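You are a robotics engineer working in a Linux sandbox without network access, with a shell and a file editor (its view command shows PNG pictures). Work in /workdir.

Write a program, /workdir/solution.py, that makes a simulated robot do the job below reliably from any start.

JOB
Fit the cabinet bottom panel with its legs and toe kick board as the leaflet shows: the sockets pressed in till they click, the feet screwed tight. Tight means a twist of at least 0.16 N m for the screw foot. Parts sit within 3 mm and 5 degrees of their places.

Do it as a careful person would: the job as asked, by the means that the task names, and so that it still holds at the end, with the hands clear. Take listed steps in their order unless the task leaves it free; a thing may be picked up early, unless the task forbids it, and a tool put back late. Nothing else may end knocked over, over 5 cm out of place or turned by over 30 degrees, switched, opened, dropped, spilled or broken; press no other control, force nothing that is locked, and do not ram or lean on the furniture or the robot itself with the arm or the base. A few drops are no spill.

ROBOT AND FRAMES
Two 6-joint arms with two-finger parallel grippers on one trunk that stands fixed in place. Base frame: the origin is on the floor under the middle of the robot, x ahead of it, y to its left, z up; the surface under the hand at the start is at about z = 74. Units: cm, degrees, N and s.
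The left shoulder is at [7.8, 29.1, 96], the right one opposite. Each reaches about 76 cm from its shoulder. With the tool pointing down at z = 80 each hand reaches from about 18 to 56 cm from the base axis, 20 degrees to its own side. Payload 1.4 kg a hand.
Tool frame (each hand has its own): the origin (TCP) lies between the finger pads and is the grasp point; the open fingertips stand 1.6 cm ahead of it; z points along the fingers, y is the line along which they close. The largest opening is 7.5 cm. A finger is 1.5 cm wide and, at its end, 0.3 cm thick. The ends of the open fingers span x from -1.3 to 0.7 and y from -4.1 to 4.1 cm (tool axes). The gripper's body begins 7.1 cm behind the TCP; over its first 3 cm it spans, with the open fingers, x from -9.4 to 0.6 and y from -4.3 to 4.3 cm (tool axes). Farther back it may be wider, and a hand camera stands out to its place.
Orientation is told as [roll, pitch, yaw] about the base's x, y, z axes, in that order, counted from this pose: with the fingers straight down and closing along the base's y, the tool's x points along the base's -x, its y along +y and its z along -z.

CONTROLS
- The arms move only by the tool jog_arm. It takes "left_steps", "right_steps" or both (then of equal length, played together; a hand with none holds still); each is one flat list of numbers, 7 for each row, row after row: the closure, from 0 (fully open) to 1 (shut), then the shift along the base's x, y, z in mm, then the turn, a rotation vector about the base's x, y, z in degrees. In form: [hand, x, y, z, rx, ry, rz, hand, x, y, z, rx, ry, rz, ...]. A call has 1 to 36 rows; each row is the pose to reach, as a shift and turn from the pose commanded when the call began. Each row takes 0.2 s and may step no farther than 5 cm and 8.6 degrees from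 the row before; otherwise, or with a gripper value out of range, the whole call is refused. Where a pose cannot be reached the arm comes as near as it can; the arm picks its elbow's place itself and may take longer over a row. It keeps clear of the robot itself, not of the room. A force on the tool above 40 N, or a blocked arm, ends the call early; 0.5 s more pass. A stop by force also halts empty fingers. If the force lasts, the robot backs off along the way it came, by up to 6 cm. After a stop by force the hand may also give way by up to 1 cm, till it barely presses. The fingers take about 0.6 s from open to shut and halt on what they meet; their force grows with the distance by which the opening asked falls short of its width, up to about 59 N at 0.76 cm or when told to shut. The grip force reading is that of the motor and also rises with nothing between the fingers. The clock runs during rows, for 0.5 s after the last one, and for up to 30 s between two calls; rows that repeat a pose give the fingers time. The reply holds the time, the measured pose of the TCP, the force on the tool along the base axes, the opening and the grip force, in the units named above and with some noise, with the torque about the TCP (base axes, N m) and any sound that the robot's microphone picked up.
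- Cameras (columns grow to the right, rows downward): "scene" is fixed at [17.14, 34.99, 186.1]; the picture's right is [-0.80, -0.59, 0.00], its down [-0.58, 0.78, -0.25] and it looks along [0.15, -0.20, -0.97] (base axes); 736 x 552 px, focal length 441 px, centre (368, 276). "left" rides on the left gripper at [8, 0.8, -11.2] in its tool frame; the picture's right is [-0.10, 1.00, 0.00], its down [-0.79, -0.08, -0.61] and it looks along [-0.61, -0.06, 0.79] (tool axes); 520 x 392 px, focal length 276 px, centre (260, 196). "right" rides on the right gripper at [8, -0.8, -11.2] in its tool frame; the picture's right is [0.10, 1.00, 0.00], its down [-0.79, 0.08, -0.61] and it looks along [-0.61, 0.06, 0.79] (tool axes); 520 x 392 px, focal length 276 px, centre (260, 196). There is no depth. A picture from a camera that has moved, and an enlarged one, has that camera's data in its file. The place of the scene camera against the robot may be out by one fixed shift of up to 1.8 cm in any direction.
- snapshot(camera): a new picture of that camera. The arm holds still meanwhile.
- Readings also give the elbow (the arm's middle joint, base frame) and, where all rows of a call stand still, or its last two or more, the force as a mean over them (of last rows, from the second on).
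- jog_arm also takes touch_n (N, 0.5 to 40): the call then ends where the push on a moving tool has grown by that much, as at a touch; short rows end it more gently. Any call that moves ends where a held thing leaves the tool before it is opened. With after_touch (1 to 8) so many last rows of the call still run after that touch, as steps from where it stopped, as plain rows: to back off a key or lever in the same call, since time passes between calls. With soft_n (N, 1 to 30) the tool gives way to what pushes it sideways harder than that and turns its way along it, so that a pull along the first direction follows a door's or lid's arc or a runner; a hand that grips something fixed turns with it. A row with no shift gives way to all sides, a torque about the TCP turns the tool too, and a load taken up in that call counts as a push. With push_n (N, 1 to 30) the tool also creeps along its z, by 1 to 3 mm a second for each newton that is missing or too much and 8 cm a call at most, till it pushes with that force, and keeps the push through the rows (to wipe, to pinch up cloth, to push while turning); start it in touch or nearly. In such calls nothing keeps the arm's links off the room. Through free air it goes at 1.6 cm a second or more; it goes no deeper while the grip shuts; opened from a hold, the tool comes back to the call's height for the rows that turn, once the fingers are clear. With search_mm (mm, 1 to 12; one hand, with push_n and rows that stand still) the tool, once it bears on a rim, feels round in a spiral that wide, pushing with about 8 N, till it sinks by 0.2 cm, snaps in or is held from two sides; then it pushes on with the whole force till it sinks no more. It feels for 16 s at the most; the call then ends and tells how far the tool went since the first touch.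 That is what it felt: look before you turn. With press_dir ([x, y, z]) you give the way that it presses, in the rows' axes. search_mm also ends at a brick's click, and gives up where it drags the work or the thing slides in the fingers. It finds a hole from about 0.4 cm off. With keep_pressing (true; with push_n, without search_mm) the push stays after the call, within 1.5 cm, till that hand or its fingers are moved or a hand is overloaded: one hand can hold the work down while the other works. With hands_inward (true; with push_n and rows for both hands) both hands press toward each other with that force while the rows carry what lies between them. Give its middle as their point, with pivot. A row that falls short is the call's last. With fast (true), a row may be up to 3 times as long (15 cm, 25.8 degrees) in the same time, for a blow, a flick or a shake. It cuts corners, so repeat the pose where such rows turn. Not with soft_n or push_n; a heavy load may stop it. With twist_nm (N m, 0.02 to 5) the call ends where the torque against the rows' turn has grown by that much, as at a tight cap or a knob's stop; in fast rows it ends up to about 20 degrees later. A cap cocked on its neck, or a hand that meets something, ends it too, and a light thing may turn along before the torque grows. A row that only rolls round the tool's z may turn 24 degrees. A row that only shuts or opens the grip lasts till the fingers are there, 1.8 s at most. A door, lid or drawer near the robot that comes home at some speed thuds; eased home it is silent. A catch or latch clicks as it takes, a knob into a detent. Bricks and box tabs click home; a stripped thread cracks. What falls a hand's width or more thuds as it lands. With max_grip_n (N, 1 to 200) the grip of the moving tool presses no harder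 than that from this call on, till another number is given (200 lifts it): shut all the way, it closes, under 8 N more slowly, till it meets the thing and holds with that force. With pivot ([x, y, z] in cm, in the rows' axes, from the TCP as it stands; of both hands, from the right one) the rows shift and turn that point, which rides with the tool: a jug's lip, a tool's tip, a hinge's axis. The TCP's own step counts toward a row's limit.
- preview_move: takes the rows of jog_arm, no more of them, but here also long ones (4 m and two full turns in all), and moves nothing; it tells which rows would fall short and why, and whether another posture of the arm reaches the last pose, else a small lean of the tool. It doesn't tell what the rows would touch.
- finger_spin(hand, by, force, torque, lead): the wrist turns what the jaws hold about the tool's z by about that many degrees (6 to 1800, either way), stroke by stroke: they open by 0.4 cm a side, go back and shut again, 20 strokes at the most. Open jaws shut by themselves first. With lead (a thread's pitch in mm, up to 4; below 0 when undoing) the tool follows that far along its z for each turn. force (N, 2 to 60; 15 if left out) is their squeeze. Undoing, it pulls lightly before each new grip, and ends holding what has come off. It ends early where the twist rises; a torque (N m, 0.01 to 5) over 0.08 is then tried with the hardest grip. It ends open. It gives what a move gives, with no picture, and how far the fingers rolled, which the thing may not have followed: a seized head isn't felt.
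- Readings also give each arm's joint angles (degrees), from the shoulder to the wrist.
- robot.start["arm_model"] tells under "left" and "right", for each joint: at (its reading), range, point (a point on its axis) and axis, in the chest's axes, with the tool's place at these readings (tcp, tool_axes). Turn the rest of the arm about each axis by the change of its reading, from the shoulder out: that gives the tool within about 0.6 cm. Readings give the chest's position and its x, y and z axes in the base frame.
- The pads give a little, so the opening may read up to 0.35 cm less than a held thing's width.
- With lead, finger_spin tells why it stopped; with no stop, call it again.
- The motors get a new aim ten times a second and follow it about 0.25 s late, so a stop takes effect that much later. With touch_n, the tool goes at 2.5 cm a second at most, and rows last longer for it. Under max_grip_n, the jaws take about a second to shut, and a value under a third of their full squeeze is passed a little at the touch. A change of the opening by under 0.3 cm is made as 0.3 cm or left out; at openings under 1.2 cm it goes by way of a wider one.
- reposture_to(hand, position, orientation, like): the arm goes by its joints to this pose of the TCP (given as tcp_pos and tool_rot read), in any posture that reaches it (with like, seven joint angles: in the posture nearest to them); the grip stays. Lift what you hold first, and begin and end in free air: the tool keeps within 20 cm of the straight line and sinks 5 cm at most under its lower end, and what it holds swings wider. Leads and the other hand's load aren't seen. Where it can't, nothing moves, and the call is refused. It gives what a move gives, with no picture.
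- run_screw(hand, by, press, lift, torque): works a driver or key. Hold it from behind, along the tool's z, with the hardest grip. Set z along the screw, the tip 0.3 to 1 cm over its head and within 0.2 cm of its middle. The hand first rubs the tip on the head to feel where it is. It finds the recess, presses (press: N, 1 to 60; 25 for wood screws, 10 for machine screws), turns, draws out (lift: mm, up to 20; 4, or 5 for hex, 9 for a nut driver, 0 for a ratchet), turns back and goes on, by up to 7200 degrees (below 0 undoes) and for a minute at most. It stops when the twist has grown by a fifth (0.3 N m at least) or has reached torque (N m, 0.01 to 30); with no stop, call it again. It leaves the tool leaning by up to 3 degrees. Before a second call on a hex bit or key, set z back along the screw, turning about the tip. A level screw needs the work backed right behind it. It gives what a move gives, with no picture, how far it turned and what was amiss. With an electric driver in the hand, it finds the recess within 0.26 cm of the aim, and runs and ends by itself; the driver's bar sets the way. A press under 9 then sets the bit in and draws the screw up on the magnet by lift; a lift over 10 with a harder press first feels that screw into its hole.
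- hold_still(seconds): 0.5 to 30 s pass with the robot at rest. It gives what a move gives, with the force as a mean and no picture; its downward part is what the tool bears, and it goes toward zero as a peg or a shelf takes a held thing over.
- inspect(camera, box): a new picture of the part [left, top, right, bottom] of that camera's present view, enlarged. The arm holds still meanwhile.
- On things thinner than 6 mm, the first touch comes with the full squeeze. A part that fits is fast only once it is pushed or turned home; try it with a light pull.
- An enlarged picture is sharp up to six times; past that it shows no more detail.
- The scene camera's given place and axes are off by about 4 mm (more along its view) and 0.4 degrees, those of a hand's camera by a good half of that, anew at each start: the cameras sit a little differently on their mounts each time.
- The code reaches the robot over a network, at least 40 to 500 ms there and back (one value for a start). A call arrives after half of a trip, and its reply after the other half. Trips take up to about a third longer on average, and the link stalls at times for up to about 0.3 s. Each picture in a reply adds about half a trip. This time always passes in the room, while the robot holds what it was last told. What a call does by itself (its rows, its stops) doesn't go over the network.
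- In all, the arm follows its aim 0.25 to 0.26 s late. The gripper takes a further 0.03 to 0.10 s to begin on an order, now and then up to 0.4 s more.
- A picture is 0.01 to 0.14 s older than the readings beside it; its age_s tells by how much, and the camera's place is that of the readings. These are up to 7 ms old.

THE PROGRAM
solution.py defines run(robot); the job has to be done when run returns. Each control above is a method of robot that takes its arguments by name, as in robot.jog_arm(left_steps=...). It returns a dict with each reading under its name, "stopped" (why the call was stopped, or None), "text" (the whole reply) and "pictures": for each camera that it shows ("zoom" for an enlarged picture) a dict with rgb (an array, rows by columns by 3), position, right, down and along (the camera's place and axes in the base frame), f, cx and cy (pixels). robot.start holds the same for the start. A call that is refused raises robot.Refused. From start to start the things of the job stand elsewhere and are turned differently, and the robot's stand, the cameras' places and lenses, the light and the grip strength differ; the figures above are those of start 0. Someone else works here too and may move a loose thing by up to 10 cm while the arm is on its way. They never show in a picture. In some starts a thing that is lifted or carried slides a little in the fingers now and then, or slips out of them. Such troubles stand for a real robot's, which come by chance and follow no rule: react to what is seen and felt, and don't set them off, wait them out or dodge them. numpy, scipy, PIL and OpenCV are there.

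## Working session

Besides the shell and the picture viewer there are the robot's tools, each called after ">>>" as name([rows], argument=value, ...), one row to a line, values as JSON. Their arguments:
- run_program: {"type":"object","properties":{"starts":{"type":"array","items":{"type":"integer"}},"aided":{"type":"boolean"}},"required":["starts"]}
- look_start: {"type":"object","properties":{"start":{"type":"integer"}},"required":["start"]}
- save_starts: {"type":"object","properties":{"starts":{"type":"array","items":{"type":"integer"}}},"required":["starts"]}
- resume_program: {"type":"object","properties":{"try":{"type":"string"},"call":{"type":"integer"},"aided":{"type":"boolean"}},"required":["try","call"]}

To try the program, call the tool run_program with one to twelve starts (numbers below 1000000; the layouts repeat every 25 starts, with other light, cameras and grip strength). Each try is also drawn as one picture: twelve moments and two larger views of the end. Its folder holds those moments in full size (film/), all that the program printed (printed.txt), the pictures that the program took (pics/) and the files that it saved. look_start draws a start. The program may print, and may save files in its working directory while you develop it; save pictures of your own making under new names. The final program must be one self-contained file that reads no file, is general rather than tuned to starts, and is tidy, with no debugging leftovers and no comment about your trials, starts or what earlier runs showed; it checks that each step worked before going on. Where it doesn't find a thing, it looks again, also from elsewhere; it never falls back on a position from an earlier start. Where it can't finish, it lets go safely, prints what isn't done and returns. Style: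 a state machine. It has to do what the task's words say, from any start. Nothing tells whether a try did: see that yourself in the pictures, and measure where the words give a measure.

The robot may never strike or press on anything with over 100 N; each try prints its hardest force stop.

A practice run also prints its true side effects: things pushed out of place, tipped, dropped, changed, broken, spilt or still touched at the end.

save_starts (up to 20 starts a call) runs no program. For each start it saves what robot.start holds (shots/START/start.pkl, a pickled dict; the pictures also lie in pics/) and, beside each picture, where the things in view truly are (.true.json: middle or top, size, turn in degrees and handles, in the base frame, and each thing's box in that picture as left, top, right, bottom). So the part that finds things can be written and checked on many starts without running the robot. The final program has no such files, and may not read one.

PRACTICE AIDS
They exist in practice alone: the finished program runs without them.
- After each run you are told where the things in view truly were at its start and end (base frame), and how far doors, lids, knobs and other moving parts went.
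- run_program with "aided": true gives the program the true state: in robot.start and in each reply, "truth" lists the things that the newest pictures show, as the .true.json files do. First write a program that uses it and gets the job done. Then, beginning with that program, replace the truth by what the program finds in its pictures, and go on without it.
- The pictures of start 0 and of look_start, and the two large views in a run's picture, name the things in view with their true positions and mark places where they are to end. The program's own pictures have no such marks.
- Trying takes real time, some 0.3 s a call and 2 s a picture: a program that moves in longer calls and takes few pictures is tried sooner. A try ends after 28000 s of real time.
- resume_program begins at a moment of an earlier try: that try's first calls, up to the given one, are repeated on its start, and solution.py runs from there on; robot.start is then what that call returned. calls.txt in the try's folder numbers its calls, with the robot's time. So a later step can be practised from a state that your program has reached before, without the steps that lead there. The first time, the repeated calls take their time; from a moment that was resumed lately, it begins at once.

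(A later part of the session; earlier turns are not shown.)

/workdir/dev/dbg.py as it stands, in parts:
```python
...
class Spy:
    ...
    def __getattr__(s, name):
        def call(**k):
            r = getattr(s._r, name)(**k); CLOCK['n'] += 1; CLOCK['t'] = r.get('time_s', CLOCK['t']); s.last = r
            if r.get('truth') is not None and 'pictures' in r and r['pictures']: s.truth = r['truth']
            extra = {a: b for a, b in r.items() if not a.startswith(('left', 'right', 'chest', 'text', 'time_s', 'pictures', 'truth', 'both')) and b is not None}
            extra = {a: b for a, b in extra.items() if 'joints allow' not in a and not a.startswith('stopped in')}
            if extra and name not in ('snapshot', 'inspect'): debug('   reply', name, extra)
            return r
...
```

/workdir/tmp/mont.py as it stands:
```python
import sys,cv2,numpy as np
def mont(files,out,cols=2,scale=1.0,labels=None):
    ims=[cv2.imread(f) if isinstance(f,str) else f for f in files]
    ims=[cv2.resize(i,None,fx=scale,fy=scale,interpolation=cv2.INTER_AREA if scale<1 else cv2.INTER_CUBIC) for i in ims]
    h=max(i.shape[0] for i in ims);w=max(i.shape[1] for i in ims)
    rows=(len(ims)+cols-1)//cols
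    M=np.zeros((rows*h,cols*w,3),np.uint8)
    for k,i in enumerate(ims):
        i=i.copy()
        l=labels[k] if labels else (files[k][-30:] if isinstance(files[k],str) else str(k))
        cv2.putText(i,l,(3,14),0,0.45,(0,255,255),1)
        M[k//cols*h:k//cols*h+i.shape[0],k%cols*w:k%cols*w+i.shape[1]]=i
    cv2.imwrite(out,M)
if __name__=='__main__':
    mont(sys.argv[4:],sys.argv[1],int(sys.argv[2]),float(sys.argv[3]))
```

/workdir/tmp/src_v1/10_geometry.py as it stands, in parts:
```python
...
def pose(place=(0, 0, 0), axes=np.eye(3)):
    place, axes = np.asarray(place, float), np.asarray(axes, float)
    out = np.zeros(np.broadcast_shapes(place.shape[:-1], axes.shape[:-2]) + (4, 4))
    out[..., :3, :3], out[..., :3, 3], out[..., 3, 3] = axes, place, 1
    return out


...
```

View /workdir/runs/022_start1/film.png

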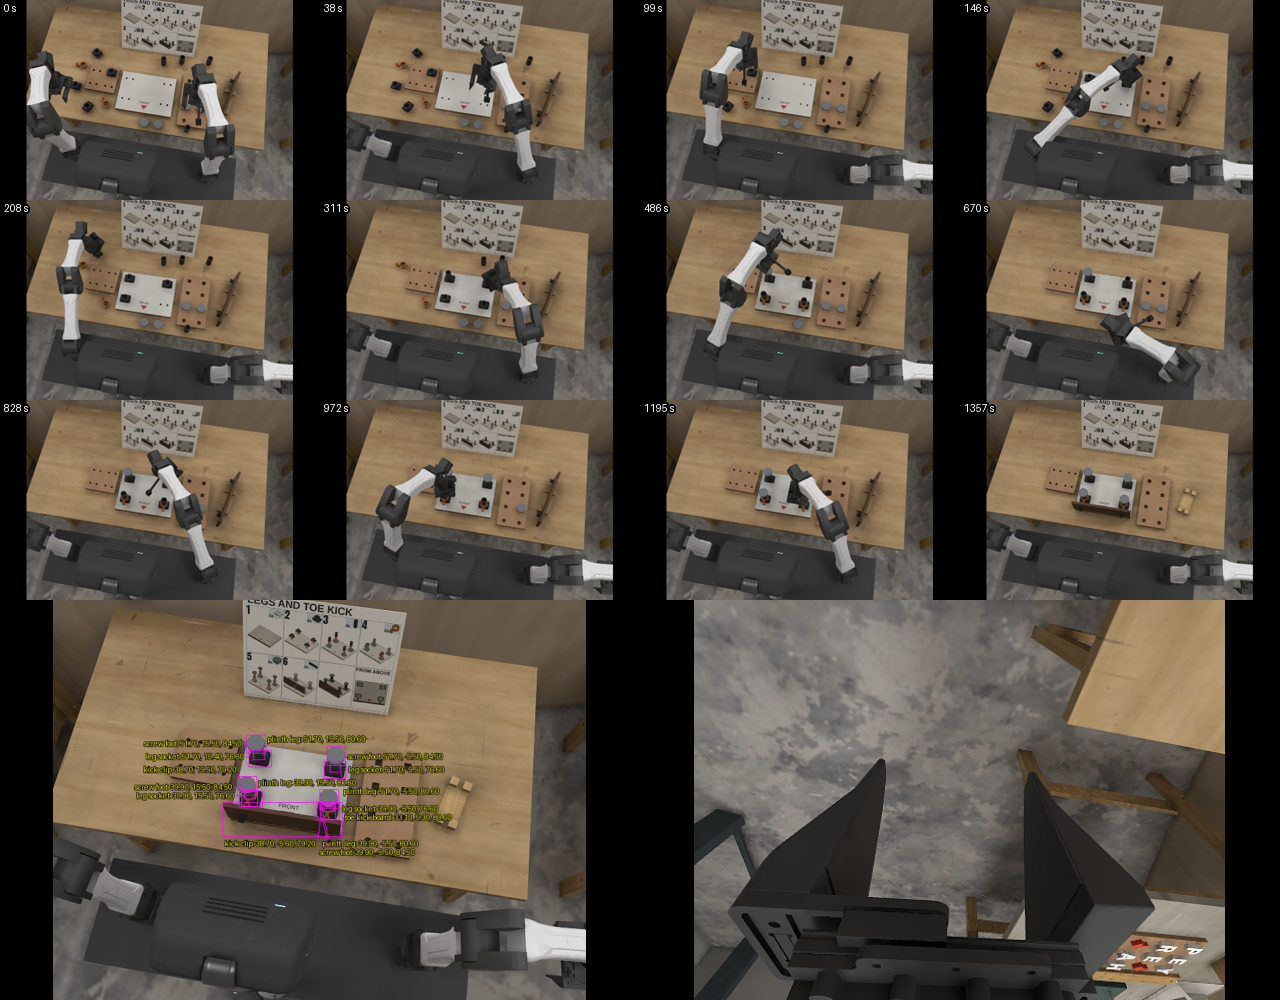

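```bash
cd /workdir && sed -i "s/and not a.startswith('stopped in')}/and not a.startswith(('stopped in', 'stops so'))}/" dev/dbg.py && sed -i "/{'stops so far'/d; s/, 'stops so far'.*/}/" runs/022*/out.txt && cat > dev/seg.sh <<'E'
#!/bin/bash
# seg.sh RUN FROM TO [grep -v pattern]
awk -v a=$2 -v b=$3 '/^\[[0-9]+ [0-9]+\]/{n=substr($1,2)+0} n>=a && n<=b' /workdir/runs/$1/out.txt | grep -v "${4:-cand\|  W }" | sed 's/  */ /g; s/\[ /[/g; s/ \]/]/g; s/; the commanded pose.*//' | cut -c1-${W:-170}
E
chmod +x dev/seg.sh; dev/seg.sh 022_start1 623 670 "cand\|  W [^b]"; echo; dev/seg.sh 022_start6 674 720 "cand\|  W [^b]"
```

```text
[623 1288] == CHOOSE ('board', 2)
[623 1288] move board [46.08 -38.21 78.89] lean 1 False right (1.2, (-1.0, -1.0), 8.4, 0) tilt 8 cost 4.4 False [28.14 -26.96 74.]
[623 1288] == APPROACH ('board', 2)
[624 1291] resync right False [-0.19 -0. 0.49 -0.39 -0.44 -0.32]
[626 1292] seen [1.29 -0.09 -0.01 0.18 -0.1 0.01] 0.86 0.59 0.80 TRUE [48.0, -37.5, 79.4] yaw -15.0 tilt 0
[626 1292] == CHOOSE ('board', 2)
[626 1292] move board [47.36 -38.31 78.88] lean 1 False right (1.2, (-1.0, -1.0), 8.4, 0) tilt 8 cost 4.4 False [28.14 -26.96 74.]
[626 1292] == APPROACH ('board', 2)
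[628 1294] seen [-2.27 0.72 0.35 0.27 -0.24 0.14] 0.97 0.61 0.70 TRUE [48.0, -37.5, 79.4] yaw -15.0 tilt 0
[628 1294] == CHOOSE ('board', 2)
[628 1294] move board [45.08 -37.62 79.23] lean 0 False right (1.2, (-1.0, -1.0), 8.4, 0) tilt 8 cost 4.4 False [28.14 -26.96 74.]
[628 1294] == APPROACH ('board', 2)
[630 1296] seen [-0.7 0.29 0.24 0.45 -0.35 -0.09] 0.81 0.61 0.73 TRUE [48.0, -37.5, 79.4] yaw -15.0 tilt 0
[630 1296] == GRASP ('board', 2)
[632 1300] grasp [-0.02 -0.03 0.03 -0.15 -0. 0.14] 1.18 [0.02 -0.04 -0.02 -0.2 -0.19 0.14]
[634 1301] inhand [-0.22 -0.02 -0.17 -0.14 1.74 0.18] tight 0.88 0.18 0.64 loose 0.88
[634 1301] == CARRY ('board', 2)
[635 1305] == SET_DOWN ('board', 2)
[636 1305] inhand [0.18 0.33 0.44 -8.22 -1.35 -0.65] tight 0.76 0.18 0.53 loose 0.87
[638 1308] press -0.10 2 -> [-0.13 -0.42 0.39 -1.27 0.2 0.18] F 6.8 1.18
[639 1310] press 0.39 0 -> [-0.14 -0.6 0.35 -0.71 0.07 0.22] F -0.0 1.18
[642 1313] put 0.48 [28.14 -26.96 78.8] TRUE [30.0, -31.6, 78.8] yaw -89.0 tilt 0
[642 1313] == SURVEY ('board', 2)
[644 1316] panel [-0.3 0.12 -0.02 -0.08 -0.03 -0.17] 1.00 0.22 0.20
[644 1316] facing [np.float64(0.4224956379486964), np.float64(0.2936544865369797)]
[644 1316] W board [27.77 -30.81 78.66] yaw 91 lean 0 False
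[644 1316] missing {}
[644 1316] == CHOOSE ('board', 2)
[644 1316] move board [27.77 -30.81 78.66] lean 0 False right (1.2, (-1.0, -1.0), 8.4, 0) tilt 15 cost 0.2 True [33.08 5.7 75.8]
[644 1316] == APPROACH ('board', 2)
[646 1320] seen [0.1 0.96 0.27 -0.04 -0.37 0.16] 0.94 0.68 0.60 TRUE [30.0, -31.6, 78.8] yaw -89.0 tilt 0
[646 1320] == GRASP ('board', 2)
[648 1324] grasp [0.01 -0.04 0.09 0.04 -0.2 0.04] 1.18 [-0.04 0.01 0.02 0.05 0.13 -0.05]
[650 1325] inhand [0.02 -0.07 -0.03 0.81 -0.33 0.14] tight 0.97 0.18 0.52 loose 0.69
[650 1325] == CARRY ('board', 2)
[652 1334] == LINE_UP ('board', 2)
[653 1334] inhand [-0.01 0.14 -0.1 1.24 0.27 -0.2] tight 0.94 0.18 0.66 loose 0.97
[653 1334] panel [0.29 -0.2 -0.02 0.05 -0.17 -0.04] 0.90 0.14 0.57
[653 1334] off [-0.73 -0.28 0.19 -0.19 1.39 -0.17] TRUE [32.8, 5.7, 82.9] yaw 90.0 tilt 1 panel [44.6, 5.0] -90.0
[655 1336] inhand [-0.07 -0.01 -0.01 -0.31 -0.03 0.08] tight 1.00 0.18 0.66 loose 0.91
[655 1336] panel [0.02 0.04 0. 0.08 -0.18 0.01] 0.90 0.14 0.56
[655 1336] off [-0.4 -0.58 -0.52 -1.22 0.76 0.14] TRUE [33.1, 5.6, 82.1] yaw 90.0 tilt 1 panel [44.6, 5.0] -90.0
[657 1338] inhand [0.03 0.06 -0.06 0.03 0.03 0.02] tight 1.00 0.18 0.65 loose 0.94
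[657 1338] panel [0.04 -0.05 -0.03 0.03 -0.18 -0.04] 0.89 0.14 0.57
[657 1338] off [-0.39 -0.34 -0.55 -0.87 0.82 -0.19] TRUE [33.1, 5.7, 82.1] yaw 90.0 tilt 1 panel [44.6, 5.0] -90.0
[658 1339] == ENTER ('board', 2)
[659 1345] work -> [-0.37 -0.54 0.21 -1.26 0.73 0.29] F -0.1 1.18
[660 1347] press 0.45 5 -> [-0.35 -0.64 -0. -0.46 0.04 0.08] F 2.3 1.18
[660 1347] ENTRY board 0 -0.00 IN 
[660 1347] == PRESS_HOME ('board', 2)
[661 1348] press -0.00 0 -> [-0.32 -0.65 -0.02 -0.22 -0.06 0.04] F 0.0 1.18
[663 1352] == VERIFY ('board', 2)
[664 1352] panel [0.03 -0.11 0.03 0.02 -0.14 -0.02] 0.92 0.18 0.67
[664 1352] verify 0.74 0.65 [33.47 5.39 80.6] TRUE [33.1, 5.3, 80.6] yaw 90.0 tilt 0 panel [44.6, 5.0] -90.0
[664 1352] == CHOOSE []
[664 1352] == FINISH []
[666 1357] == DONE []
[666 1357] cpu 85

[674 1407] put 0.69 [58.99 -38.41 78.59] TRUE [53.0, -39.1, 78.8] yaw -168.0 tilt 0
[674 1407] == CHOOSE ('board', 2)
[674 1407] move board [58.99 -38.41 78.59] lean 1 False right (1.2, (-1.0, -1.0), 8.4, 0) tilt 22 cost 1.7 True [39.31 13.61 75.8]
[674 1407] == APPROACH ('board', 2)
[676 1408] seen [1.08 0.44 -0.09 -0.33 0.29 0.18] 0.50 0.72 0.74 TRUE [53.0, -39.1, 78.8] yaw -168.0 tilt 0
[676 1408] == CHOOSE ('board', 2)
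[676 1408] move board [60.09 -37.94 78.5] lean 1 False right (1.2, (-1.0, -1.0), 8.4, 0) tilt 21 cost 1.7 True [39.31 13.61 75.8]
[676 1408] == APPROACH ('board', 2)
[678 1411] seen [1.77 0.44 0.11 0.03 0.19 0.01] 0.46 0.75 0.75 TRUE [53.0, -39.1, 78.8] yaw -168.0 tilt 0
[678 1411] == CHOOSE ('board', 2)
[678 1411] move board [61.87 -37.51 78.61] lean 1 False right (1.2, (-1.0, -1.0), 8.4, 0) tilt 21 cost 1.7 True [39.31 13.61 75.8]
[678 1411] == APPROACH ('board', 2)
[680 1413] seen [2.19 0.46 0.05 -0.04 0.19 0.06] 0.47 0.74 0.74 TRUE [53.0, -39.1, 78.8] yaw -168.0 tilt 0
[680 1413] == CHOOSE ('board', 2)
[680 1413] move board [64.08 -37.04 78.66] lean 2 False right (1.2, (-1.0, -1.0), 8.4, 0) tilt 21 cost 2.2 True [39.31 13.61 75.8]
[680 1413] == APPROACH ('board', 2)
[682 1415] seen [0.93 0.24 0.04 0.18 0.18 -0.] 0.42 0.73 0.67 TRUE [53.0, -39.1, 78.8] yaw -168.0 tilt 0
[682 1415] == GRASP ('board', 2)
[684 1419] grasp [0.12 0.06 0.23 0.11 -0.29 -0.09] 1.18 [0.16 -0.02 0.02 -0.33 -0.4 0.03]
[686 1420] inhand [0.69 0.1 0.72 0.32 0.37 0.06] tight 0.91 0.16 0.70 loose 0.93
[686 1420] == CARRY ('board', 2)
[687 1423] reply jog_arm {'stopped': 'stopped in row 7 (right hand): the held thing left the tool
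[687 1423] SETBACK the right arm was stopped: stopped in row 7 (right hand): the held thing left the tool
[687 1423] == RECOVER ('board', 2)
[690 1427] == SURVEY ('board', 2)
[692 1429] panel [-0.36 -0.33 -0.18 0.04 0.05 0.02] 0.97 0.08 0.01
[694 1433] panel [-0.04 -0.01 -0.02 0. -0.01 0.11] 0.98 0.12 0.08
[694 1433] facing [np.float64(0.0), np.float64(0.06517725065350533)]
[694 1433] W board [58.01 -35.69 78.49] yaw -171 lean 0 False
[694 1433] missing {}
[694 1433] == CHOOSE ('board', 2)
[694 1433] move board [58.01 -35.69 78.49] lean 0 False right (1.2, (-1.0, -1.0), 8.4, 0) tilt 22 cost 1.4 True [38.92 13.25 75.8]
[694 1433] == APPROACH ('board', 2)
[696 1439] seen [-0.49 0.19 -0.04 0.26 0.7 -0.68] 0.55 0.63 0.63 TRUE [52.3, -35.8, 78.8] yaw -172.0 tilt 0
[696 1439] == GRASP ('board', 2)
[698 1443] grasp [0.04 0.1 0.07 0.15 -0.12 0.03] 1.18 [0.13 0.08 0.12 0.2 -0.32 0.14]
[700 1444] inhand [0.14 0.07 0.03 -0.25 -0.31 -0.01] tight 0.93 0.19 0.60 loose 0.97
[700 1444] == CARRY ('board', 2)
[701 1450] == LINE_UP ('board', 2)
[702 1450] inhand [0.03 0.16 0.09 0.47 0.17 -0.33] tight 0.31 0.19 0.58 loose 0.29
[702 1450] panel [0.38 0.22 0.04 0.14 -0.04 -0.11] 0.90 0.15 0.48
[702 1450] off [-0.69 -0.29 -0.08 -0.27 1.04 -0.16] TRUE [39.9, 8.7, 82.8] yaw -90.0 tilt 1 panel [49.6, 15.1] -90.0
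[704 1452] inhand [-0.01 0.28 0.12 0.71 0.11 -0.16] tight 0.32 0.18 0.58 loose 0.30
[704 1452] panel [0.02 0.04 -0.03 0.15 -0.07 -0.06] 0.89 0.14 0.47
[704 1452] off [-0.28 0.03 -0.61 -0.06 0.9 -0.17] TRUE [40.3, 8.9, 82.2] yaw -90.0 tilt 1 panel [49.6, 15.1] -90.0
[706 1454] inhand [0.01 -0.03 -0.06 -0.13 0.07 0.01] tight 0.32 0.19 0.58 loose 0.31
[706 1454] panel [-0.03 0.1 0.03 0.17 -0.1 -0.] 0.87 0.14 0.42
[706 1454] off [-0.44 -0.5 -1.33 -1.12 1.15 -0.09] TRUE [40.2, 8.5, 81.6] yaw -90.0 tilt 2 panel [49.6, 15.1] -90.0
[707 1456] == ENTER ('board', 2)
[708 1463] work -> [-0.17 -0.21 0.12 -0.54 0.88 0.05] F -0.1 1.18
[709 1464] press 0.45 5 -> [-0.25 -0.23 -0.02 -0.14 0.19 0.13] F 3.5 1.18
[709 1464] ENTRY board 0 -0.02 IN 
[709 1464] == PRESS_HOME ('board', 2)
[710 1466] press -0.02 0 -> [-0.19 -0.24 -0.15 0.02 0.22 0.04] F -0.5 1.18
[712 1469] == VERIFY ('board', 2)
[713 1469] panel [0.03 -0.04 -0.01 0.3 -0.16 -0.13] 0.92 0.18 0.53
[713 1469] verify 0.69 0.66 [39.31 13.62 80.6] TRUE [40.4, 8.6, 80.6] yaw -90.0 tilt 0 panel [49.6, 15.1] -90.0
[713 1469] == CHOOSE []
[713 1469] == FINISH []
[715 1476] == DONE []
[715 1476] cpu 87
```

```bash
cd /workdir && python tmp/mont.py tmp/a.jpg 3 0.5 runs/022_start1/k0626_pick.jpg runs/022_start1/k0634_hand.jpg runs/022_start1/k0642_put.jpg runs/022_start1/k0644_world.jpg runs/022_start1/k0655_hand.jpg runs/022_start1/k0664_verify.jpg runs/022_start6/k0049_world.jpg runs/022_start6/k0676_pick.jpg runs/022_start6/k0704_hand.jpg 2>&1 || ls runs/022_start6/*world*; grep -n "facing\|W board" runs/022*/out.txt | cut -c1-150
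```

```text
[ WARN:0@0.048] global loadsave.cpp:275 findDecoder imread_('runs/022_start6/k0049_world.jpg'): can't open/read file: check file path/integrity
Traceback (most recent call last):
  File "/workdir/tmp/mont.py", line 15, in <module>
    mont(sys.argv[4:],sys.argv[1],int(sys.argv[2]),float(sys.argv[3]))
    ~~~~^^^^^^^^^^^^^^^^^^^^^^^^^^^^^^^^^^^^^^^^^^^^^^^^^^^^^^^^^^^^^^
  File "/workdir/tmp/mont.py", line 4, in mont
    ims=[cv2.resize(i,None,fx=scale,fy=scale,interpolation=cv2.INTER_AREA if scale<1 else cv2.INTER_CUBIC) for i in ims]
         ~~~~~~~~~~^^^^^^^^^^^^^^^^^^^^^^^^^^^^^^^^^^^^^^^^^^^^^^^^^^^^^^^^^^^^^^^^^^^^^^^^^^^^^^^^^^^^^^^
cv2.error: OpenCV(4.12.0) /io/opencv/modules/imgproc/src/resize.cpp:4208: error: (-215:Assertion failed) !ssize.empty() in function 'resize'

runs/022_start6/k0048_world.jpg
runs/022_start6/k0694_world.jpg
runs/022_start0/out.txt:29:[49 82] facing [np.float64(4.293428252756216), np.float64(0.11624236806628545)]
runs/022_start0/out.txt:74:[49 82]   W board [ 41.47 -33.69  78.87] yaw 2 lean 0 False
runs/022_start0/out.txt:152:[88 173]   W board [ 41.47 -33.69  78.87] yaw 2 lean 0 False
runs/022_start0/out.txt:546:[403 857]   W board [ 41.47 -33.69  78.87] yaw 2 lean 0 False
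runs/022_start0/out.txt:566:[411 876]   W board [ 41.47 -33.69  78.87] yaw 2 lean 0 False
runs/022_start0/out.txt:620:[436 943]   W board [ 41.47 -33.69  78.87] yaw 2 lean 0 False
runs/022_start0/out.txt:780:[652 1552]   W board [ 41.47 -33.69  78.87] yaw 2 lean 0 False
runs/022_start1/out.txt:29:[49 76] facing [np.float64(0.06635922202511985), np.float64(3.712108925736193)]
runs/022_start1/out.txt:70:[49 76]   W board [ 46.08 -38.21  78.89] yaw -15 lean 1 False
runs/022_start1/out.txt:464:[346 670]   W board [ 46.08 -38.21  78.89] yaw -15 lean 1 False
runs/022_start1/out.txt:652:[644 1316] facing [np.float64(0.4224956379486964), np.float64(0.2936544865369797)]
runs/022_start1/out.txt:658:[644 1316]   W board [ 27.77 -30.81  78.66] yaw 91 lean 0 False
runs/022_start2/out.txt:28:[49 71] facing [np.float64(3.0471572404208187), np.float64(0.04203619569658196)]
runs/022_start2/out.txt:74:[49 71]   W board [ 55.52 -31.66  79.  ] yaw 1 lean 1 False
runs/022_start2/out.txt:763:[555 1004]   W board [ 55.52 -31.66  79.  ] yaw 1 lean 1 False
runs/022_start2/out.txt:784:[563 1038]   W board [ 55.52 -31.66  79.  ] yaw 1 lean 1 False
runs/022_start2/out.txt:818:[588 1084]   W board [ 55.52 -31.66  79.  ] yaw 1 lean 1 False
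runs/022_start2/out.txt:930:[649 1230]   W board [ 55.52 -31.66  79.  ] yaw 1 lean 1 False
runs/022_start2/out.txt:1036:[716 1389]   W board [ 55.52 -31.66  79.  ] yaw 1 lean 1 False
runs/022_start2/out.txt:1123:[756 1499]   W board [ 55.52 -31.66  79.  ] yaw 1 lean 1 False
runs/022_start6/out.txt:29:[48 80] facing [np.float64(0.03940565178947976), np.float64(0.05764636256636718)]
runs/022_start6/out.txt:75:[48 80]   W board [ 57.61 -39.27  78.78] yaw -169 lean 1 False
runs/022_start6/out.txt:674:[694 1433] facing [np.float64(0.0), np.float64(0.06517725065350533)]
runs/022_start6/out.txt:677:[694 1433]   W board [ 58.01 -35.69  78.49] yaw -171 lean 0 False
```

```bash
cd /workdir && python tmp/mont.py tmp/a.jpg 3 0.5 runs/022_start1/k0626_pick.jpg runs/022_start1/k0634_hand.jpg runs/022_start1/k0642_put.jpg runs/022_start1/k0644_world.jpg runs/022_start1/k0655_hand.jpg runs/022_start1/k0664_verify.jpg runs/022_start6/k0048_world.jpg runs/022_start6/k0676_pick.jpg runs/022_start6/k0694_world.jpg
```

```text
(no output)
```

View /workdir/tmp/a.jpg

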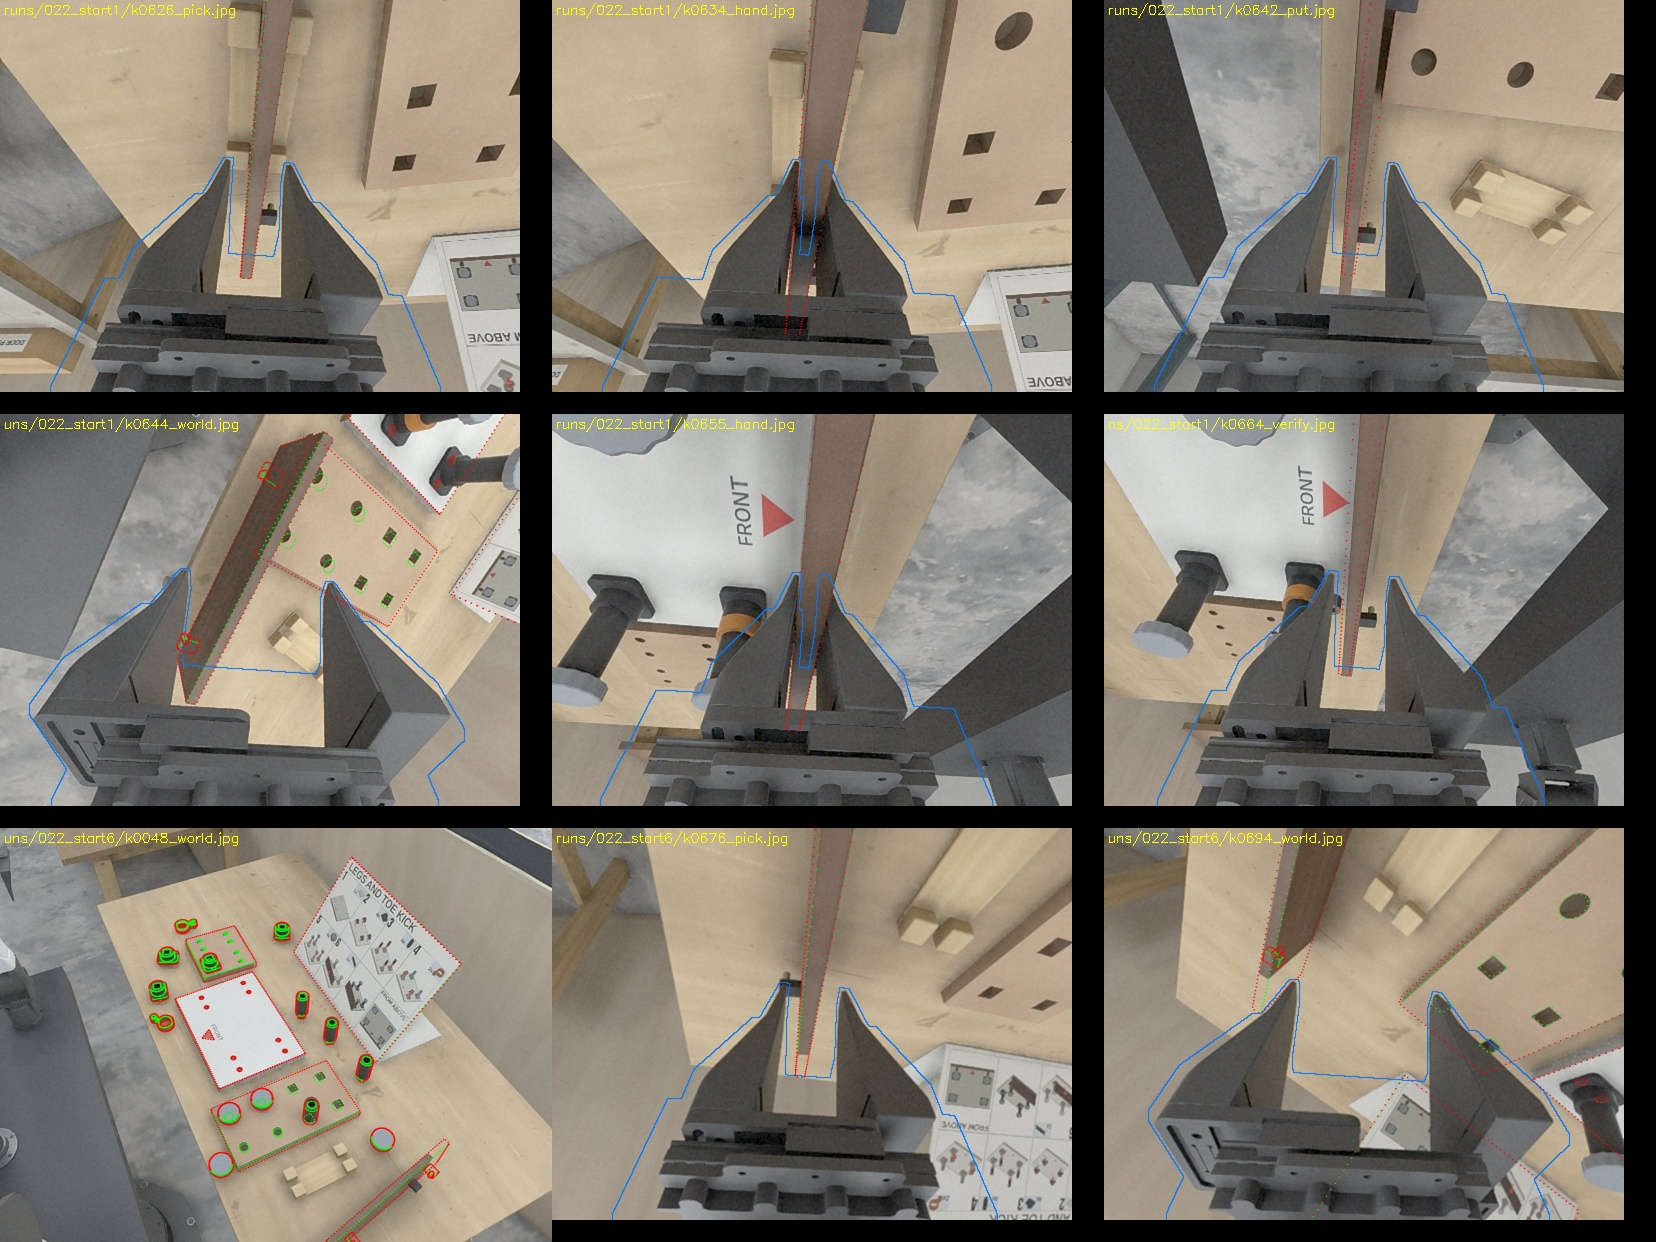

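```bash
cd /workdir && grep -h resync runs/022*/out.txt | sed 's/  */ /g' | cut -c1-90 | head -40; dev/seg.sh 022_start2 59 73 "inhand\|panel \[\|==" ; echo; dev/seg.sh 022_start2 450 459 ; echo;  dev/seg.sh 022_start2 537 552 ; echo; dev/seg.sh 022_start2 594 604
```

```text
[380 816] resync left False [-0.07 0.09 -0.45 0.08 -0.06 0.41]
[529 1195] resync left False [-0.42 -0.07 -0.05 -0.12 -0.05 1.17]
[637 1444] resync left False [ 0.03 0.11 -0.37 0.39 -0.06 0.71]
[335 653] resync left False [-0.11 -0.1 -0.08 0.2 -0.03 1.27]
[446 897] resync right False [-0.4 0.06 0.09 -0. -0.48 -0.71]
[541 1104] resync left False [ 0.02 -0.35 -0.16 0.3 0.06 0.89]
[624 1291] resync right False [-0.19 -0. 0.49 -0.39 -0.44 -0.32]
[182 310] resync left False [-0.84 -0.74 -2.56 1.76 -2.83 -0.1 ]
[201 342] resync left False [ 0.01 -2.25 -0.66 0.41 0.78 0.16]
[463 802] resync left False [ 0.3 2.22 -5.64 3.1 0.92 0.61]
[534 973] resync left False [-0.13 0.64 -0.44 0.3 0.28 1.65]
[541 982] resync left True [-0.06 -2.39 2.18 -5.1 0.3 -0.14]
[571 1057] resync left True [ 0.03 -1.37 -0.1 -1.1 -0.18 -0.11]
[361 721] resync left False [-0.69 -0.41 -0.14 0.38 -0.39 0.99]
[457 957] resync left False [-0.2 -1.06 0.6 -0.08 0.13 1.44]
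[539 1148] resync left False [ 0.36 0.65 -0.51 0.6 0.7 1.51]
[643 1365] resync left False [ 0.14 -0.49 0.23 0.21 0.43 1.06]
[60 106] work -> [0.02 0.01 0.75 0. 0.04 0.21] F 1.7 3.82
[61 108] press 0.45 11 -> [0.17 -0.11 0.88 -0.22 -0.25 -0.04] F 11.1 3.82
[61 108] ENTRY socket 0 0.88 OUT 
[62 110] press 2.10 0 -> [0.11 0.01 2.02 -0.11 0.24 0.09] F -0.0 3.82
[68 121] work -> [-0.39 -0.05 0.71 0.12 0.83 -0.15] F 1.8 3.82
[69 122] press 0.41 11 -> [-0.2 -0.08 0.81 -0.42 -0.35 -0.12] F 11.4 3.82
[69 122] ENTRY socket 1 0.81 IN 
[70 123] press 0.81 18 -> [-0.16 -0.35 0.9 -0.33 -0.14 -0.35] F 17.7 3.82
[71 125] press 0.90 24 -> [-0.21 -0.44 0.81 -0.51 0. -0.37] F 24.1 3.82
[72 127] reply jog_arm {'stopped': 'stopped in row 4 (left hand): the arm was blocked
[72 127] press 0.81 30 -> [-0.1 -0.22 0.62 -0.06 -0.28 -0.32] F -0.0 3.82
[73 129] reply jog_arm {'stopped': 'stopped in row 8 (left hand): the arm was blocked
[73 129] press 0.62 36 -> [-0.14 -0.26 0.32 0.11 0.82 -0.38] F -0.0 3.82

[451 780] inhand [0.02 -0.27 -0.15 1.32 0.61 -0.] tight 0.75 0.53 0.77 loose 0.73
[451 780] == CARRY ('foot', 0)
[452 784] == LINE_UP ('foot', 0)
[453 784] inhand [0.29 -0.06 -0.22 -0.32 -3.14 -0.01] tight 0.52 0.55 0.59 loose 0.44
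[453 784] panel [0.13 0.14 -0.1 0.1 0.01 -0.16] 1.00 0.16 0.56
[453 784] mouth [0.15 -0.3 0.] [0.36 -0.16 -0.01 1.01 -1.6 -0.01] 0.58 0.76 0.54
[453 784] off [-0.2 0.13 0.19 -0.26 -2.72 -0.02] TRUE [56.3, 20.4, 87.1] yaw -49.0 tilt 1 panel [49.8, 9.9] -90.0
[455 785] inhand [0.1 -0.05 0.01 -0.48 -0.42 -0.] tight 0.62 0.56 0.62 loose 0.65
[455 785] panel [0.02 -0.05 -0.11 0.05 0.02 -0.11] 1.00 0.16 0.55
[455 785] mouth [0.14 -0.3 0.] [0.4 -0.18 -0.01 0.88 -1.93 -0.01] 0.59 0.76 0.53
[455 785] off [0.02 -0.02 0.03 -0.46 -0.4 0.02] TRUE [56.5, 20.3, 87.0] yaw -49.0 tilt 2 panel [49.8, 9.9] -90.0
[455 785] == ENTER ('foot', 0)
[456 789] reply jog_arm {'stopped': 'stopped in row 14 (left hand): the force on the tool passed its limit at 40 N (the readings are from after the stop)
[456 789] work -> [1.88 -0.51 2.66 -4.64 0.02 -0.13] F -0.0 4.6
[457 794] work -> [0.3 0.05 0.97 0.49 -0.22 0.21] F 0.4 4.6
[458 795] press 0.67 5 -> [0.4 0.15 1.02 -0.13 -0.48 0.29] F 5.6 4.6
[458 795] ENTRY foot 0 1.02 IN 
[458 795] == PRESS_HOME ('foot', 0)
[459 796] press 1.02 0 -> [0.27 0.17 0.95 0.12 0.17 0.11] F -0.1 4.6

[538 977] grasp [0.14 -0.1 0.14 -0.27 -0.16 -0.05] 4.63 [0.21 -0.21 0.15 -0.42 -0.47 0.05]
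[540 978] inhand [-0.08 0.01 0.23 1.42 0.94 -0.02] tight 0.86 0.57 0.92 loose 0.86
[540 978] == CARRY ('foot', 1)
[541 982] resync left True [-0.06 -2.39 2.18 -5.1 0.3 -0.14]
[542 983] SETBACK the left arm is held back
[542 983] == RECOVER ('foot', 1)
[544 985] == CARRY ('foot', 1)
[545 989] == SET_DOWN ('foot', 1)
[546 989] inhand [-0.13 0.24 -0.32 0.35 0.04 -0.] tight 0.85 0.61 0.90 loose 0.85
[548 992] press -0.10 2 -> [-0.29 0.21 0.03 0.22 0.43 -0.05] F 3.3 4.63
[549 993] press 0.03 0 -> [-0.33 0.13 0.04 -0.28 0.06 -0.06] F -0.0 4.63
[552 996] put 0.00 [37.71 -20.92 75.82] TRUE [37.0, -20.9, 75.8] yaw -93.0 tilt 0
[552 996] == SURVEY ('foot', 1)

[595 1100] inhand [0.17 0.09 -0.07 1.37 1.28 -0.01] tight 0.85 0.48 0.90 loose 0.85
[595 1100] == CARRY ('foot', 1)
[596 1104] == LINE_UP ('foot', 1)
[597 1104] inhand [-0.07 -0.17 0.01 -0.23 -0.15 0.] tight 0.63 0.59 0.64 loose 0.67
[597 1104] panel [0.13 -0.43 0.14 -0.02 0. -0.1] 1.00 0.07 0.09
[597 1104] mouth [0.46 -0.28 0.] [0.45 -0.4 -0. -0.9 0.06 0.01] 0.66 0.81 0.65
[597 1104] off [-0.87 0.8 -0.07 0.37 0.56 0.52] TRUE [56.0, 0.4, 86.9] yaw -116.0 tilt 1 panel [49.8, 9.9] -90.0
[599 1105] inhand [-0.03 -0. 0.01 0.24 0.06 0.] tight 0.80 0.59 0.75 loose 0.75
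[599 1105] panel [0.02 -0.11 0.01 0.01 0.02 0.02] 1.00 0.05 0.04
[599 1105] mouth [0.25 -0.06 0.] [0.43 -0.37 -0.05 -2.33 -1.3 0.01] 0.65 0.89 0.68
[599 1105] off [0.08 -0.09 0.24 0.23 -0.24 -0.22] TRUE [56.8, -0.4, 87.1] yaw -117.0 tilt 2 panel [49.8, 9.9] -90.0
[599 1105] == ENTER ('foot', 1)
[600 1110] work -> [-2.5 1.1 -2.07 2.78 5.82 0.08] F -3.5 4.63
[601 1111] press 0.60 5 -> [-2.15 0.6 0.7 -1.01 -0.18 -0.02] F 2.8 4.63
[601 1111] ENTRY foot 0 0.70 IN 
[601 1111] == PRESS_HOME ('foot', 1)
[602 1113] press 0.70 0 -> [-1.83 0.43 1.4 -0.38 -0.68 0.08] F 0.1 4.63
[604 1116] reply jog_arm {'heard': 'thud'}
[604 1116] == VERIFY ('foot', 1)
```

```bash
cd /workdir && wc -l src/*.py dev/*.py && cat src/00_head.py src/10_geometry.py src/20_shapes.py
```

```text
    18 src/00_head.py
    76 src/10_geometry.py
    94 src/20_shapes.py
    78 src/25_parts.py
   184 src/30_vision.py
   230 src/40_arm.py
   238 src/50_plan.py
   136 src/60_survey.py
   267 src/65_world.py
   111 src/68_grip.py
   553 src/70_job.py
   112 dev/base0.py
    60 dev/cal1.py
    31 dev/cal2.py
     7 dev/data.py
    87 dev/dbg.py
    42 dev/dims.py
    15 dev/dims2.py
    29 dev/dims3.py
    24 dev/e1.py
    30 dev/e2.py
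    33 dev/e3.py
    18 dev/e4.py
    16 dev/e5.py
    15 dev/fing.py
    11 dev/fr.py
    10 dev/fr2.py
     9 dev/guard.py
    20 dev/kin0.py
    27 dev/lib.py
    27 dev/log.py
    26 dev/m_panel.py
     9 dev/t1.py
    10 dev/t_ik.py
    85 dev/x0.py
    39 dev/x1.py
    19 dev/x2.py
    31 dev/x3.py
    11 dev/x4.py
    35 dev/x5.py
  2873 total
"""Fits the cabinet bottom panel with its sockets, legs, clips, feet and toe kick board.

Units: cm, degrees, N.  Poses are 4 x 4 matrices in the base frame.
"""
import itertools
from collections import namedtuple
from enum import Enum

import cv2
import numpy as np
from scipy.ndimage import map_coordinates
from scipy.optimize import least_squares
from scipy.spatial import ConvexHull
from scipy.spatial.transform import Rotation

TABLE_Z = 74.0
PANEL_Z = TABLE_Z + 1.8
UP = np.array([0.0, 0.0, 1.0])


# ---------------------------------------------------------------- geometry

def rot(vector):
    """Rotation matrices from rotation vectors."""
    vector = np.asarray(vector, float)
    return Rotation.from_rotvec(vector.reshape(-1, 3), degrees=True).as_matrix().reshape(vector.shape + (3,))


def rot_about(axis, angle):
    return rot(np.asarray(angle, float)[..., None] * np.eye(3)['xyz'.index(axis)])


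def rotvec(matrix):
    return Rotation.from_matrix(matrix).as_rotvec(degrees=True)


def pose(place=(0, 0, 0), axes=np.eye(3)):
    place, axes = np.asarray(place, float), np.asarray(axes, float)
    out = np.zeros(np.broadcast_shapes(place.shape[:-1], axes.shape[:-2]) + (4, 4))
    out[..., :3, :3], out[..., :3, 3], out[..., 3, 3] = axes, place, 1
    return out


def turn(axis, angle):
    return pose(axes=rot_about(axis, angle))


def inv(frame):
    return np.linalg.inv(frame)


def apply(frame, points):
    """Points of a frame (or of each of several frames) in the outer frame."""
    points = np.asarray(points, float)
    if frame.ndim == 2:
        return points @ frame[:3, :3].T + frame[:3, 3]
    return points @ frame[..., :3, :3].swapaxes(-1, -2) + frame[..., None, :3, 3]


def shifted(frame, shift):
    return pose(shift) @ frame


def nudged(frame, step):
    """A pose shifted by step[:3] and turned about its own origin by step[3:]."""
    return pose(frame[:3, 3] + step[:3], rot(step[3:]) @ frame[:3, :3])


def step_between(start, end):
    return np.r_[end[:3, 3] - start[:3, 3], rotvec(end[:3, :3] @ start[:3, :3].T)]


def unit(vector):
    return vector / (np.linalg.norm(vector, axis=-1, keepdims=True) + 1e-12)


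def norm(vector):
    return np.linalg.norm(vector, axis=-1)


def yaw_of(frame):
    return np.degrees(np.arctan2(frame[1, 0], frame[0, 0]))


def lean_of(frame):
    return np.degrees(np.arccos(np.clip(frame[2, 2], -1, 1)))


def wrapped(angle, period=360):
    return (angle + period / 2) % period - period / 2


def ramp(value, zero, one):
    return np.clip((value - zero) / (one - zero), 0, 1)


# ---------------------------------------------------------------- shapes

def circle(radius, x=0.0, y=0.0, sides=32):
    angle = (np.arange(sides) + 0.5) * 2 * np.pi / sides
    return np.c_[np.cos(angle), np.sin(angle)] * radius / np.cos(np.pi / sides) ** 0.5 + [x, y]


def rectangle(length, width, x=0.0, y=0.0, corner=0.0):
    signs = np.array([[1, 1], [-1, 1], [-1, -1], [1, -1]])
    middles = signs * [length / 2 - corner, width / 2 - corner] + [x, y]
    return np.repeat(middles, 5, 0) + circle(corner, sides=20) if corner else middles


class Solid:
    """A convex outline drawn out from z = low to high, maybe tapered or with holes."""

    def __init__(self, outline, low, high, top=None, holes=()):
        top = outline if top is None else top
        self.low = np.c_[outline, np.full(len(outline), low)]
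        self.high = np.c_[top, np.full(len(top), high)]
        self.corners = np.r_[self.low, self.high]
        self.sides = unit(np.cross(np.roll(self.low, -1, 0) - self.low, self.high - self.low))
        self.normals = np.r_[self.sides, [UP, -UP]]
        self.offsets = np.r_[(self.sides * self.low).sum(1), high, -low]
        self.holes = holes

    def edges(self):
        """Start, end and the normals of the two faces of every edge."""
        ups = np.tile(UP, (len(self.low), 1))
        yield self.low, np.roll(self.low, -1, 0), -ups, self.sides
        yield self.high, np.roll(self.high, -1, 0), ups, self.sides
        yield self.low, self.high, np.roll(self.sides, 1, 0), self.sides
        for hole in self.holes:
            ups = np.tile(UP, (len(hole.low), 1))
            for rim, face, own in ((hole.high, ups, self.high), (hole.low, -ups, self.low)):
                if abs(rim[0, 2] - own[0, 2]) < 1e-3:
                    yield rim, np.roll(rim, -1, 0), face, -hole.sides

    def span(self, eye, rays):
        """Where rays from the eye enter and leave the solid."""
        slope = rays @ self.normals.T
        at = (self.offsets - self.normals @ eye) / np.where(abs(slope) < 1e-9, 1e-9, slope)
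        return np.where(slope < 0, at, 0).max(1), np.where(slope >= 0, at, 1e6).min(1)

    def thickness(self, eye, rays, reach):
        """How much material the rays pass within their reach."""
        enter, leave = self.span(eye, rays)
        leave = np.minimum(leave, reach)
        total = np.maximum(leave - enter, 0)
        for hole in self.holes:
            start, end = hole.span(eye, rays)
            total -= np.maximum(np.minimum(end, leave) - np.maximum(start, enter), 0)
        return total


class Shape:
    """Solids of one colour, with sample points along their edges."""

    def __init__(self, colour, solids, spacing=0.25):
        self.colour, self.solids = colour, solids
        self.corners = np.concatenate([solid.corners for solid in solids])
        self.middle = (self.corners.min(0) + self.corners.max(0)) / 2
        self.size = np.ptp(self.corners, axis=0)
        start, end, first, second = map(np.concatenate, zip(*(e for solid in solids for e in solid.edges())))
        count = np.maximum(np.round(norm(end - start) / spacing), 1).astype(int)
        edge = np.repeat(np.arange(len(count)), count)
        share = np.concatenate([(np.arange(n) + 0.5) / n for n in count])
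        self.points = start[edge] + share[:, None] * (end - start)[edge]
        self.tangents = unit(end - start)[edge]
        self.first, self.second = first[edge], second[edge]
        self.creased = (self.first * self.second).sum(1) < 0.6

    def blocks(self, eye, points, reach):
        rays = unit(points - eye)
        return sum(solid.thickness(eye, rays, reach) for solid in self.solids) > 0.008

    def seen_from(self, eye):
        """Visible edge points, their outward directions, and which of them lie on the outline."""
        rays = unit(self.points - eye)
        first, second = (self.first * rays).sum(1) < 0, (self.second * rays).sum(1) < 0
        keep = np.flatnonzero((first != second) | (first & second & self.creased))
        keep = keep[~self.blocks(eye, self.points[keep], norm(self.points[keep] - eye) - 0.03)]
        points = self.points[keep]
        outward = unit(np.cross(self.tangents[keep], rays[keep]))
        outward *= np.sign((outward * (self.first + self.second)[keep]).sum(1))[:, None]
        return points, outward, ~self.blocks(eye, points + 0.1 * outward, 1e6)

    def resting(self, axes, place):
        """The pose with these axes, its middle over place and its lowest point at place's height."""
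        frame = pose(axes=axes)
        corners = apply(frame, self.corners)
        return shifted(frame, np.asarray(place) - np.r_[apply(frame, self.middle)[:2], corners[:, 2].min()])
```

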